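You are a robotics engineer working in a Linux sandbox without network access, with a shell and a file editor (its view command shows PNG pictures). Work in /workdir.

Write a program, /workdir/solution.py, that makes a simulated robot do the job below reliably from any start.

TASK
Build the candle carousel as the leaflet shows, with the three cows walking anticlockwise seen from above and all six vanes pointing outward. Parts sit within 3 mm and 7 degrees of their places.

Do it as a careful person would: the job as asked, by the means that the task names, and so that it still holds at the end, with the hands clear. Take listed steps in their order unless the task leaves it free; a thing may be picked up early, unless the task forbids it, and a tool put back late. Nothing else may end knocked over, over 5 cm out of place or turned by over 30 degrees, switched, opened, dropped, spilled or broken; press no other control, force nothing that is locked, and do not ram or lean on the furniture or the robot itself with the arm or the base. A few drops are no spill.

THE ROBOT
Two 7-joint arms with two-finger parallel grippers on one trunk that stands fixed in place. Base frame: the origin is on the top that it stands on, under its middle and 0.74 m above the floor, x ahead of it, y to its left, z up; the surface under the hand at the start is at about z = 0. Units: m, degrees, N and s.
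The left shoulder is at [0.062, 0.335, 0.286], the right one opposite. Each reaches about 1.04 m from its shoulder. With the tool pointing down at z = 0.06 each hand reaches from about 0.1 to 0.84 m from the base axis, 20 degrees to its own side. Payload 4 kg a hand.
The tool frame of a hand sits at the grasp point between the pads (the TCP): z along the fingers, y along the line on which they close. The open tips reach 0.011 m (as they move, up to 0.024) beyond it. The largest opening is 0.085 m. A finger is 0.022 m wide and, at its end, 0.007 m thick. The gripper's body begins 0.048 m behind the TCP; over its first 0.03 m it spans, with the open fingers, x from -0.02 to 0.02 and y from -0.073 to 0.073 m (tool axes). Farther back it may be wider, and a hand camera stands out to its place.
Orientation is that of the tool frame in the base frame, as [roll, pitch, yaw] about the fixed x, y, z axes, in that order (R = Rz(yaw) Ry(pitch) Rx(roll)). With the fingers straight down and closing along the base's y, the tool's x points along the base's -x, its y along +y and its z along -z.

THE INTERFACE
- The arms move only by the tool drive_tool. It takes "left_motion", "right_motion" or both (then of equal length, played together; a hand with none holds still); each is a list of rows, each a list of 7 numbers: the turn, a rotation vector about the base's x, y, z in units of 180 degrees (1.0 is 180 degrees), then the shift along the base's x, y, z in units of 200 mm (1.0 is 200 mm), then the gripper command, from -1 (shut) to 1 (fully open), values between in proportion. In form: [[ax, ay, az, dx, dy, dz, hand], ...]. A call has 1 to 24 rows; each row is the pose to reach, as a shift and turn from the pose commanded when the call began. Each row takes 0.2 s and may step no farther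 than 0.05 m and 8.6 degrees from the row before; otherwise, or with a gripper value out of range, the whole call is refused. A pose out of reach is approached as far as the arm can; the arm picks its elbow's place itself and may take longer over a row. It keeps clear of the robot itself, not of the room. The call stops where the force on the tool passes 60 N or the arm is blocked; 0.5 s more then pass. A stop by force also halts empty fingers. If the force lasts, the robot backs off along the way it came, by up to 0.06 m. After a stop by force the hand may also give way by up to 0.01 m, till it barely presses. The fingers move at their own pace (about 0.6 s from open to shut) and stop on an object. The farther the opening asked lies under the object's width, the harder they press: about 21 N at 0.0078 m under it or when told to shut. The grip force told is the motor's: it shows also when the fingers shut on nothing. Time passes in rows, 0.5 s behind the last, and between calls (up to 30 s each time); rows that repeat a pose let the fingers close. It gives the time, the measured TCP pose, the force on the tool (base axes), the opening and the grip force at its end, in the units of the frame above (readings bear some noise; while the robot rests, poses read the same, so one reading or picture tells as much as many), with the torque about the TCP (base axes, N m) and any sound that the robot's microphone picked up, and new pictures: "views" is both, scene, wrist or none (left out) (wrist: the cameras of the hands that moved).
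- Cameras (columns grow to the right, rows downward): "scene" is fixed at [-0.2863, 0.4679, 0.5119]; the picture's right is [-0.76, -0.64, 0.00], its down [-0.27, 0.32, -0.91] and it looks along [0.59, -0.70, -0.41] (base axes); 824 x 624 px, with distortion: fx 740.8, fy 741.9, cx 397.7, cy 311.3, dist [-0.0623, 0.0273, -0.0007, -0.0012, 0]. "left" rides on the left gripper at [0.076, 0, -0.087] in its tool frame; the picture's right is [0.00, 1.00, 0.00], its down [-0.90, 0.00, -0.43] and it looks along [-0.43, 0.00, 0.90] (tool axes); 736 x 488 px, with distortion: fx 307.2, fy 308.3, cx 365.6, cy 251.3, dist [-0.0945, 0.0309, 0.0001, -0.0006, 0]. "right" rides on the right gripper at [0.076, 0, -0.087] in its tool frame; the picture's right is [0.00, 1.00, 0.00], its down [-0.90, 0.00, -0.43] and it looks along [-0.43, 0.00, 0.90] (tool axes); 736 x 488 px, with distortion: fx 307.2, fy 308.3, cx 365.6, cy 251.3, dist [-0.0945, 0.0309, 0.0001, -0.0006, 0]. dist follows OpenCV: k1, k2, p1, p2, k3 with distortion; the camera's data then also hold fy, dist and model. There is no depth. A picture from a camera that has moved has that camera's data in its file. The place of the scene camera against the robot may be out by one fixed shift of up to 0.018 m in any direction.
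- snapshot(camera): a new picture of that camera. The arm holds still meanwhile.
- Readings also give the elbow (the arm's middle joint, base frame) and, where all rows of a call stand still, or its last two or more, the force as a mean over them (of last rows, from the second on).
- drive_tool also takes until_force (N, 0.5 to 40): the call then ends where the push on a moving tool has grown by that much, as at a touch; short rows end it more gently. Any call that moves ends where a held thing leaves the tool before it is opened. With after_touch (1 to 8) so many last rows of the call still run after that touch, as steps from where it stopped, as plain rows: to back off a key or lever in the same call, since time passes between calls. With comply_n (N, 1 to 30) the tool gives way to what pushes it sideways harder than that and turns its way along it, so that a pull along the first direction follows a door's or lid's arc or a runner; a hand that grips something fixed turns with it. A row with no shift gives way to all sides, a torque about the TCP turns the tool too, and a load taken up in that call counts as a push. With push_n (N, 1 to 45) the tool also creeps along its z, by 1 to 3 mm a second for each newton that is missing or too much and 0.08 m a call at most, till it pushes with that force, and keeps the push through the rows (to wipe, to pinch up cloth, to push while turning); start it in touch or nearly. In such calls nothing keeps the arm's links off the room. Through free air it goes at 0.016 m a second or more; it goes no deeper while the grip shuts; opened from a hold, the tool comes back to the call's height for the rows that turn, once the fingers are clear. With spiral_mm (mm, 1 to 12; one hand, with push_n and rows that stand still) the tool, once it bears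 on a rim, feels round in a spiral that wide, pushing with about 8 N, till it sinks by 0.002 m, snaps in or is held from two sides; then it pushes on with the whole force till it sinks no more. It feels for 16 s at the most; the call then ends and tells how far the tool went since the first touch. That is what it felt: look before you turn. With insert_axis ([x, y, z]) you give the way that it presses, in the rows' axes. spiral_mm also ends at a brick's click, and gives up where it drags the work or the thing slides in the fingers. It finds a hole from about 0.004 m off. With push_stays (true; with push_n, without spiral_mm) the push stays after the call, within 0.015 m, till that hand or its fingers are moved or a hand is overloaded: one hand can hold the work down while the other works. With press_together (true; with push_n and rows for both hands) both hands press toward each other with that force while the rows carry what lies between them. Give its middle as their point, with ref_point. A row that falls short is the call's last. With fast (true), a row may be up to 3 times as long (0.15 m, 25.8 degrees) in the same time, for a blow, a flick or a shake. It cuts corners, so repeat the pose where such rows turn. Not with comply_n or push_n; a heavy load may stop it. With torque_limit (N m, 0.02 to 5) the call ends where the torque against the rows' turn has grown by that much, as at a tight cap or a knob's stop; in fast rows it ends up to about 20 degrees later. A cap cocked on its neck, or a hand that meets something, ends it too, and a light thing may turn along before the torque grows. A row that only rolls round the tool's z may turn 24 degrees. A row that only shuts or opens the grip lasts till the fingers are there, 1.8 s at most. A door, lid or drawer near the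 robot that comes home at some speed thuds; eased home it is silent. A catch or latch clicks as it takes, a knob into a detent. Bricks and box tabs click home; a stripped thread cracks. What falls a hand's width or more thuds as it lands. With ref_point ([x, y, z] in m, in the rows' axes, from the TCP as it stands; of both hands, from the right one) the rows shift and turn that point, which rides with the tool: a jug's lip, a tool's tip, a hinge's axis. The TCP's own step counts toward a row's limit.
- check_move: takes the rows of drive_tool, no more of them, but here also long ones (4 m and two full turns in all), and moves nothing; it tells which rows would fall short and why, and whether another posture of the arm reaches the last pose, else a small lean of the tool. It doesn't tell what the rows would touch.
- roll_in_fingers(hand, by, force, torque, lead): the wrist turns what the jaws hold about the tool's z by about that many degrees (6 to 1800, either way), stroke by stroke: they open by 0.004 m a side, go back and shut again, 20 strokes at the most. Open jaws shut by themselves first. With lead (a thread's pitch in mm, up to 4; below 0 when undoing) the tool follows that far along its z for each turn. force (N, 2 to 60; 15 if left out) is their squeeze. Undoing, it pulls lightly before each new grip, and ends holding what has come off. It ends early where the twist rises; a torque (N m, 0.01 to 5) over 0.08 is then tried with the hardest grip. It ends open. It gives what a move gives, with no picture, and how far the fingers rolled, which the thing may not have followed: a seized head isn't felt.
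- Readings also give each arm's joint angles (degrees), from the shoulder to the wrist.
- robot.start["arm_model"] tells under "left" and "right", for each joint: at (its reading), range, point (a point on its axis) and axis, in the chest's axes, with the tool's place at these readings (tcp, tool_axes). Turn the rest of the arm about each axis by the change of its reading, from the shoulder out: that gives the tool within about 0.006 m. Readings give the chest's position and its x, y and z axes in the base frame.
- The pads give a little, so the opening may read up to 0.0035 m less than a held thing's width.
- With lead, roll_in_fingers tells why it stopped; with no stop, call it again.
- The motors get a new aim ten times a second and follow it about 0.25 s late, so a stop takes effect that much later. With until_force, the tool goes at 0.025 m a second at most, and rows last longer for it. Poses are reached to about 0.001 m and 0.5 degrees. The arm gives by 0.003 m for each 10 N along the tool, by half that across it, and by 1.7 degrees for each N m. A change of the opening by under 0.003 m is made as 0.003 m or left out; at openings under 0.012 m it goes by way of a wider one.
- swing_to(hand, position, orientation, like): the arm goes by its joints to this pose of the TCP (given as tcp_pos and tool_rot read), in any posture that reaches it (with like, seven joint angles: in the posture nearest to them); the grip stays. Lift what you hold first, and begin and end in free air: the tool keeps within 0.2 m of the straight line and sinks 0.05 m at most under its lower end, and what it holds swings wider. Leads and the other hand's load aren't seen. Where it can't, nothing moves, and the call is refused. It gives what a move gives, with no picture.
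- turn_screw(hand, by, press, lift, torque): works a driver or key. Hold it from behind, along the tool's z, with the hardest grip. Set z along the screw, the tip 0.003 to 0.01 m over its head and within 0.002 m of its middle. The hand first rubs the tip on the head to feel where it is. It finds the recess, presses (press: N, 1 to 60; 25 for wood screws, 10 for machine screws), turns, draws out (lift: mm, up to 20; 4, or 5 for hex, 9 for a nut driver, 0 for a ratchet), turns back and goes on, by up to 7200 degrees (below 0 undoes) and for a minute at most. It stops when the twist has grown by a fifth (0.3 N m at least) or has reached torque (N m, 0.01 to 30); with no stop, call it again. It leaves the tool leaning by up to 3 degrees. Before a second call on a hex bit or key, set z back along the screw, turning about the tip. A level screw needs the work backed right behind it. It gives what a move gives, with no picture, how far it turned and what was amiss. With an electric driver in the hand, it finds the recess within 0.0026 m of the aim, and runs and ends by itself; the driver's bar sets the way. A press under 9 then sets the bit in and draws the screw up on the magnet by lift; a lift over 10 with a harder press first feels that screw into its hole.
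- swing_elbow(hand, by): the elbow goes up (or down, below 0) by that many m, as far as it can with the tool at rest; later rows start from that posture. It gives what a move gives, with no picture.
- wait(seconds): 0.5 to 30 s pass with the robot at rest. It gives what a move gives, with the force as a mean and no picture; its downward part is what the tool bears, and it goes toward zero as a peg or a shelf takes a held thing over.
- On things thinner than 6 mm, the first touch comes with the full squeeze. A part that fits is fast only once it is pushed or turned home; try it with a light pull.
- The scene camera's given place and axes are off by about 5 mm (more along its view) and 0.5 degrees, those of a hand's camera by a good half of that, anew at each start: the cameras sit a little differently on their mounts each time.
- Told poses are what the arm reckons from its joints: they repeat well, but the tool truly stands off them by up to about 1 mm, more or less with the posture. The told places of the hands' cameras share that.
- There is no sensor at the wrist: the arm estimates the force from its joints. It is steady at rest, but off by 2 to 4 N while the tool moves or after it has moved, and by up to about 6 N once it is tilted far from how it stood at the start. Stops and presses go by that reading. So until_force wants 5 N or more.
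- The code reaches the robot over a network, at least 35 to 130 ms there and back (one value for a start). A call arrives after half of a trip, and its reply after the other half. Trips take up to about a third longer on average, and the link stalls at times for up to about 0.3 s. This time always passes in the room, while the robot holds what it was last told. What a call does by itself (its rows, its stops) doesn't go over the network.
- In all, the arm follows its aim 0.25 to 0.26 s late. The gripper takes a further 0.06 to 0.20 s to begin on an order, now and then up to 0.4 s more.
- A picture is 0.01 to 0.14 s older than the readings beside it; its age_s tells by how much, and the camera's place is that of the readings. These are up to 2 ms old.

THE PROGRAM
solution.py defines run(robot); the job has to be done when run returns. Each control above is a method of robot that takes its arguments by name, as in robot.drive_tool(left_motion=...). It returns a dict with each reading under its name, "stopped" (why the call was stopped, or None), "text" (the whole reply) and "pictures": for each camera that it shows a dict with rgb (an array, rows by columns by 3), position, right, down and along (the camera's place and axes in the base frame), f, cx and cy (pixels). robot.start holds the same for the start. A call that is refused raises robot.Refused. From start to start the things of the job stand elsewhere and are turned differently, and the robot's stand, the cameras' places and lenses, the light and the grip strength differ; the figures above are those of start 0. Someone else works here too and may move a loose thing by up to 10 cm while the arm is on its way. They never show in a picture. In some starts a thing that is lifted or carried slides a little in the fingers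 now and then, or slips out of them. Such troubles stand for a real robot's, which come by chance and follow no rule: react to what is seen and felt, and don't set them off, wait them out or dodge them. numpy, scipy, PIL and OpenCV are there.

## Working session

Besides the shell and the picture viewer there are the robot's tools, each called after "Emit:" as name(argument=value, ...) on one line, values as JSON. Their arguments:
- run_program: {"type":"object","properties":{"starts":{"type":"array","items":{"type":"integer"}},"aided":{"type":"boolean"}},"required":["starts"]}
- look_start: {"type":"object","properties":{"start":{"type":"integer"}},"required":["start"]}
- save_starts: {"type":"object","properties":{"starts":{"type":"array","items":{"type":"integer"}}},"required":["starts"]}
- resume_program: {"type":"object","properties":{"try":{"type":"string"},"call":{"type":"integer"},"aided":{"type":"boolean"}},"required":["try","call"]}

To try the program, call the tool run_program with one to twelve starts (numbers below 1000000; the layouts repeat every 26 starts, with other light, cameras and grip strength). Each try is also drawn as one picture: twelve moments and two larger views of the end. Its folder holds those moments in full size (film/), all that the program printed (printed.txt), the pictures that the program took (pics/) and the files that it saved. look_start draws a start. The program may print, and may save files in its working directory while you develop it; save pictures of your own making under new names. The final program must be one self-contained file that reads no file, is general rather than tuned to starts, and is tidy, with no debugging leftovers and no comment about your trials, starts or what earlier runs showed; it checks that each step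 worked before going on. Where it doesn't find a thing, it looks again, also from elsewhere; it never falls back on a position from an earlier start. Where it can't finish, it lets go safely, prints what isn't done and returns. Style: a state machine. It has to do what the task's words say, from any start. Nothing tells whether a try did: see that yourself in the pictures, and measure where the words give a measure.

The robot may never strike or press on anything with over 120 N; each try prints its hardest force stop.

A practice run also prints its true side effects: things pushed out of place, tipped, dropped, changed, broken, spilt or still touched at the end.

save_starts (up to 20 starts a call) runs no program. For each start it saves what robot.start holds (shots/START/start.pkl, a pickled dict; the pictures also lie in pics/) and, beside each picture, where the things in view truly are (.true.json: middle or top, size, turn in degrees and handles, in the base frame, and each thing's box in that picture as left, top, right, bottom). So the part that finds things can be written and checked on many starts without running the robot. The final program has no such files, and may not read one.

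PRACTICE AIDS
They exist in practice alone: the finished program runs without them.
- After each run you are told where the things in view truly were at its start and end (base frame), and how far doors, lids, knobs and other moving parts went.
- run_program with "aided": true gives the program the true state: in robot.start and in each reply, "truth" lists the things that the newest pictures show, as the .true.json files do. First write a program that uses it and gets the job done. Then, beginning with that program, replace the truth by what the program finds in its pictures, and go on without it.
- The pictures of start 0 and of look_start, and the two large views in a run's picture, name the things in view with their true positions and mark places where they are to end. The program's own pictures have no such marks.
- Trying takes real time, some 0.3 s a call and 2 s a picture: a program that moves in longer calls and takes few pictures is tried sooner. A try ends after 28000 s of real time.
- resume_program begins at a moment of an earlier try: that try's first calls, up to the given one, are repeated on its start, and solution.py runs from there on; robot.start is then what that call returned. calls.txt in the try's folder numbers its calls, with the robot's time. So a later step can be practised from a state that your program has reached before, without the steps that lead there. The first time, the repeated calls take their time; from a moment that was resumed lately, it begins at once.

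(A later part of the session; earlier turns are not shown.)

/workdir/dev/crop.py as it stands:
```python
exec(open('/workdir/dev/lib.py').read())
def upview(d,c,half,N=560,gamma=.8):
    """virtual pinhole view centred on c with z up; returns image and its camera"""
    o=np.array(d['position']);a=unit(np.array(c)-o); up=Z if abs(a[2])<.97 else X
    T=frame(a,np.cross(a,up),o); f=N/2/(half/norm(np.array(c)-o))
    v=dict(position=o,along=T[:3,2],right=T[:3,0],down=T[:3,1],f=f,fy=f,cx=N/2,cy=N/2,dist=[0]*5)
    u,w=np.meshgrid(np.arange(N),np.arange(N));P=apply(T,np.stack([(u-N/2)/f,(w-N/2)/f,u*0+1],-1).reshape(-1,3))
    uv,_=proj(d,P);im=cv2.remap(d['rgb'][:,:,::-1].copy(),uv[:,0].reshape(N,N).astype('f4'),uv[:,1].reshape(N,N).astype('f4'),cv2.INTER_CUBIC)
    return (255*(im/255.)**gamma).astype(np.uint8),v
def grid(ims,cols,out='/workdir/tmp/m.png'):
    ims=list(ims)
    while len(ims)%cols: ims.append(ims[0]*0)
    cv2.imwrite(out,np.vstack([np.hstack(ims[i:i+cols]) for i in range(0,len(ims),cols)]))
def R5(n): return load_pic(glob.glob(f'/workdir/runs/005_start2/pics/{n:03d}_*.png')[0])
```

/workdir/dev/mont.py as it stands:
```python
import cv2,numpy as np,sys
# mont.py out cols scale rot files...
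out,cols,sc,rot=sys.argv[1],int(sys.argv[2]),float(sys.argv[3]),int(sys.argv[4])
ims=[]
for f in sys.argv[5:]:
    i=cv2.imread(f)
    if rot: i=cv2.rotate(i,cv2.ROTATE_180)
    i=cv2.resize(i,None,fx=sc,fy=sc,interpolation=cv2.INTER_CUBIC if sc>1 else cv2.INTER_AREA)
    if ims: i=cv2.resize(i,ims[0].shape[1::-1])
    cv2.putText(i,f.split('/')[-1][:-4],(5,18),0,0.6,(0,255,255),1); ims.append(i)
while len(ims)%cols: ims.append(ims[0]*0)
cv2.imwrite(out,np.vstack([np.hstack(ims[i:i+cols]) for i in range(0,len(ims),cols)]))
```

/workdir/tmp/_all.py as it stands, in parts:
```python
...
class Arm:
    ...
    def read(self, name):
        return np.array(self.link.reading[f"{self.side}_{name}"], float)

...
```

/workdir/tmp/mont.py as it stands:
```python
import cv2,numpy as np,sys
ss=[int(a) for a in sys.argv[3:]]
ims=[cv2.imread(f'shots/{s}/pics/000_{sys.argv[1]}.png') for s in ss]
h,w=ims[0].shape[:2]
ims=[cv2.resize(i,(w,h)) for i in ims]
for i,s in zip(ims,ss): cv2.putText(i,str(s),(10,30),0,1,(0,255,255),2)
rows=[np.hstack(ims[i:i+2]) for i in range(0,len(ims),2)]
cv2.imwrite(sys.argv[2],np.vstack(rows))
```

View /workdir/tmp/m.png

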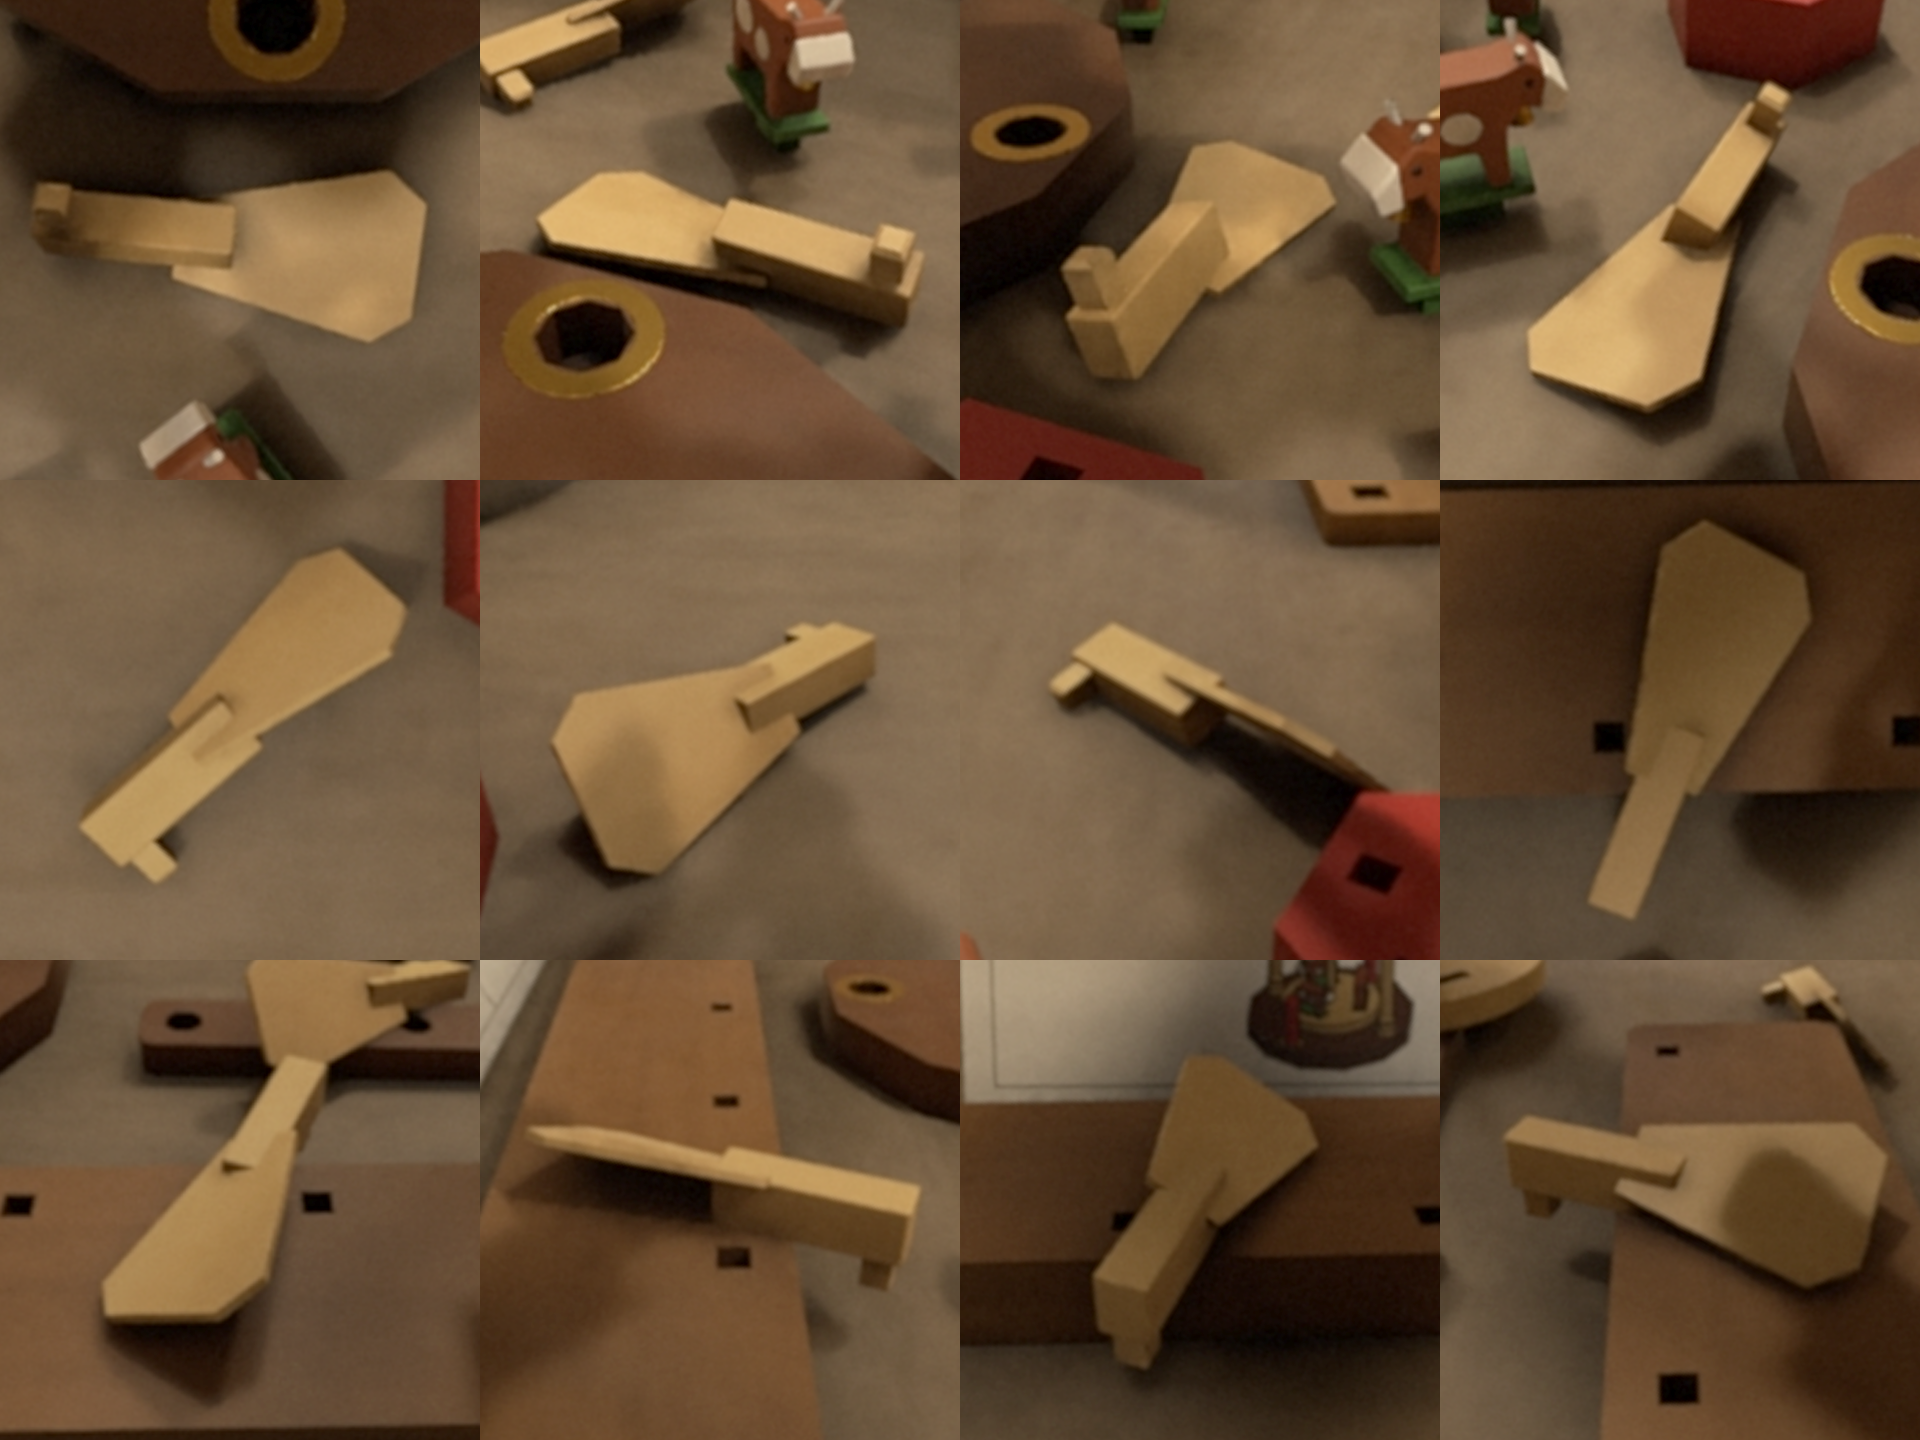

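View /workdir/tmp/m2.png

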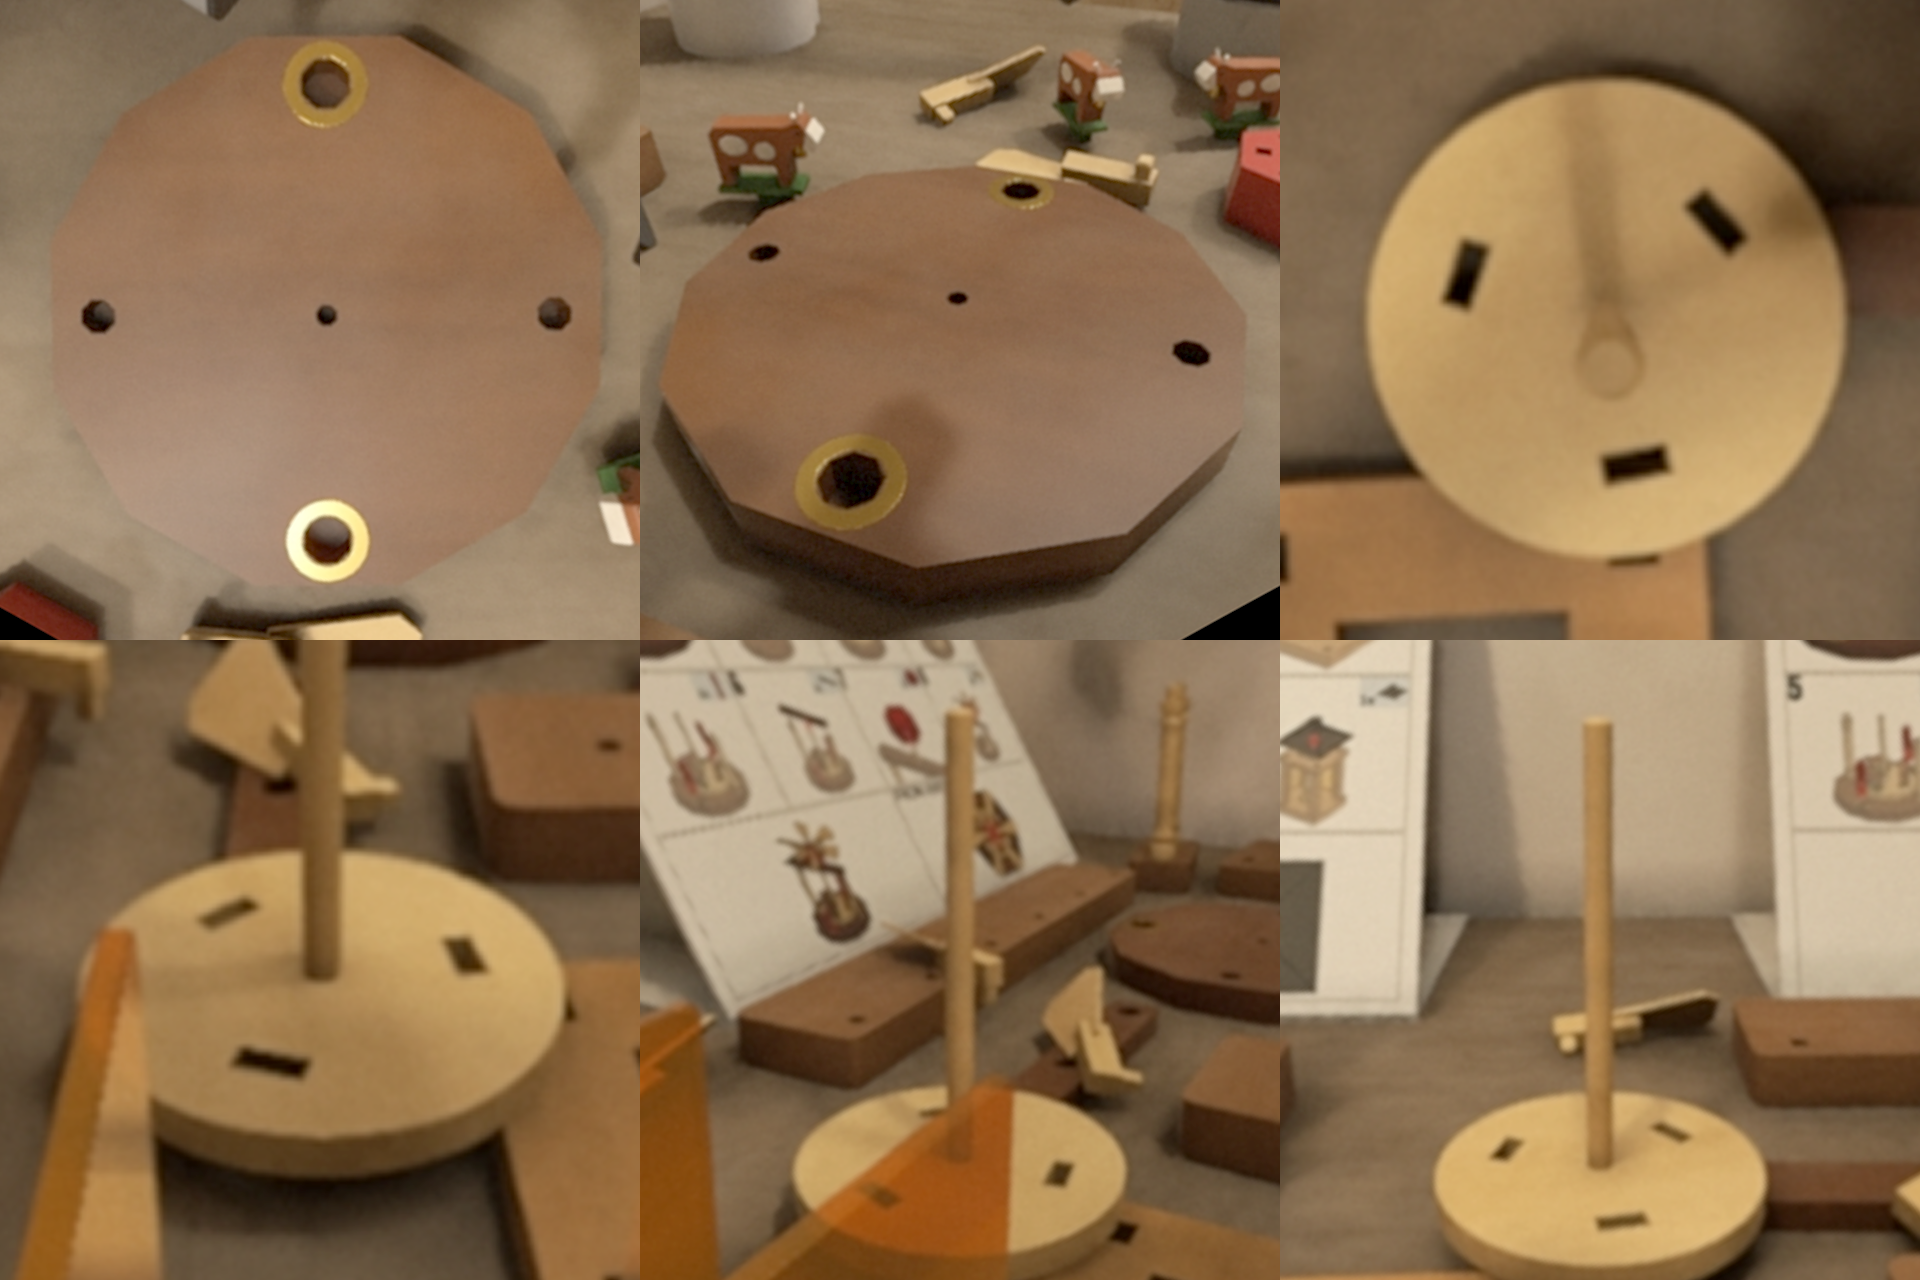

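```bash
cd /workdir; cat > tmp/a.py <<'E'
exec(open('/workdir/dev/crop.py').read())
ims=[upview(R5(n),(.412,-.253,.09),.08,N=640,gamma=.7)[0] for n in (84,89)]
ims+=[upview(R5(n),(.274,-.343,.045),.06,N=640,gamma=.7)[0] for n in (101,106)]
ims+=[upview(R5(n),(.331,.111,.006),.095,N=640,gamma=.6)[0] for n in (150,156)]
grid(ims,3)
E
python3 tmp/a.py; python3 dev/mont.py tmp/m2.png 2 1.3 0 runs/004_start2/pics/00[468]_*.png runs/004_start2/pics/01[035]_*.png
```

```text
(no output)
```

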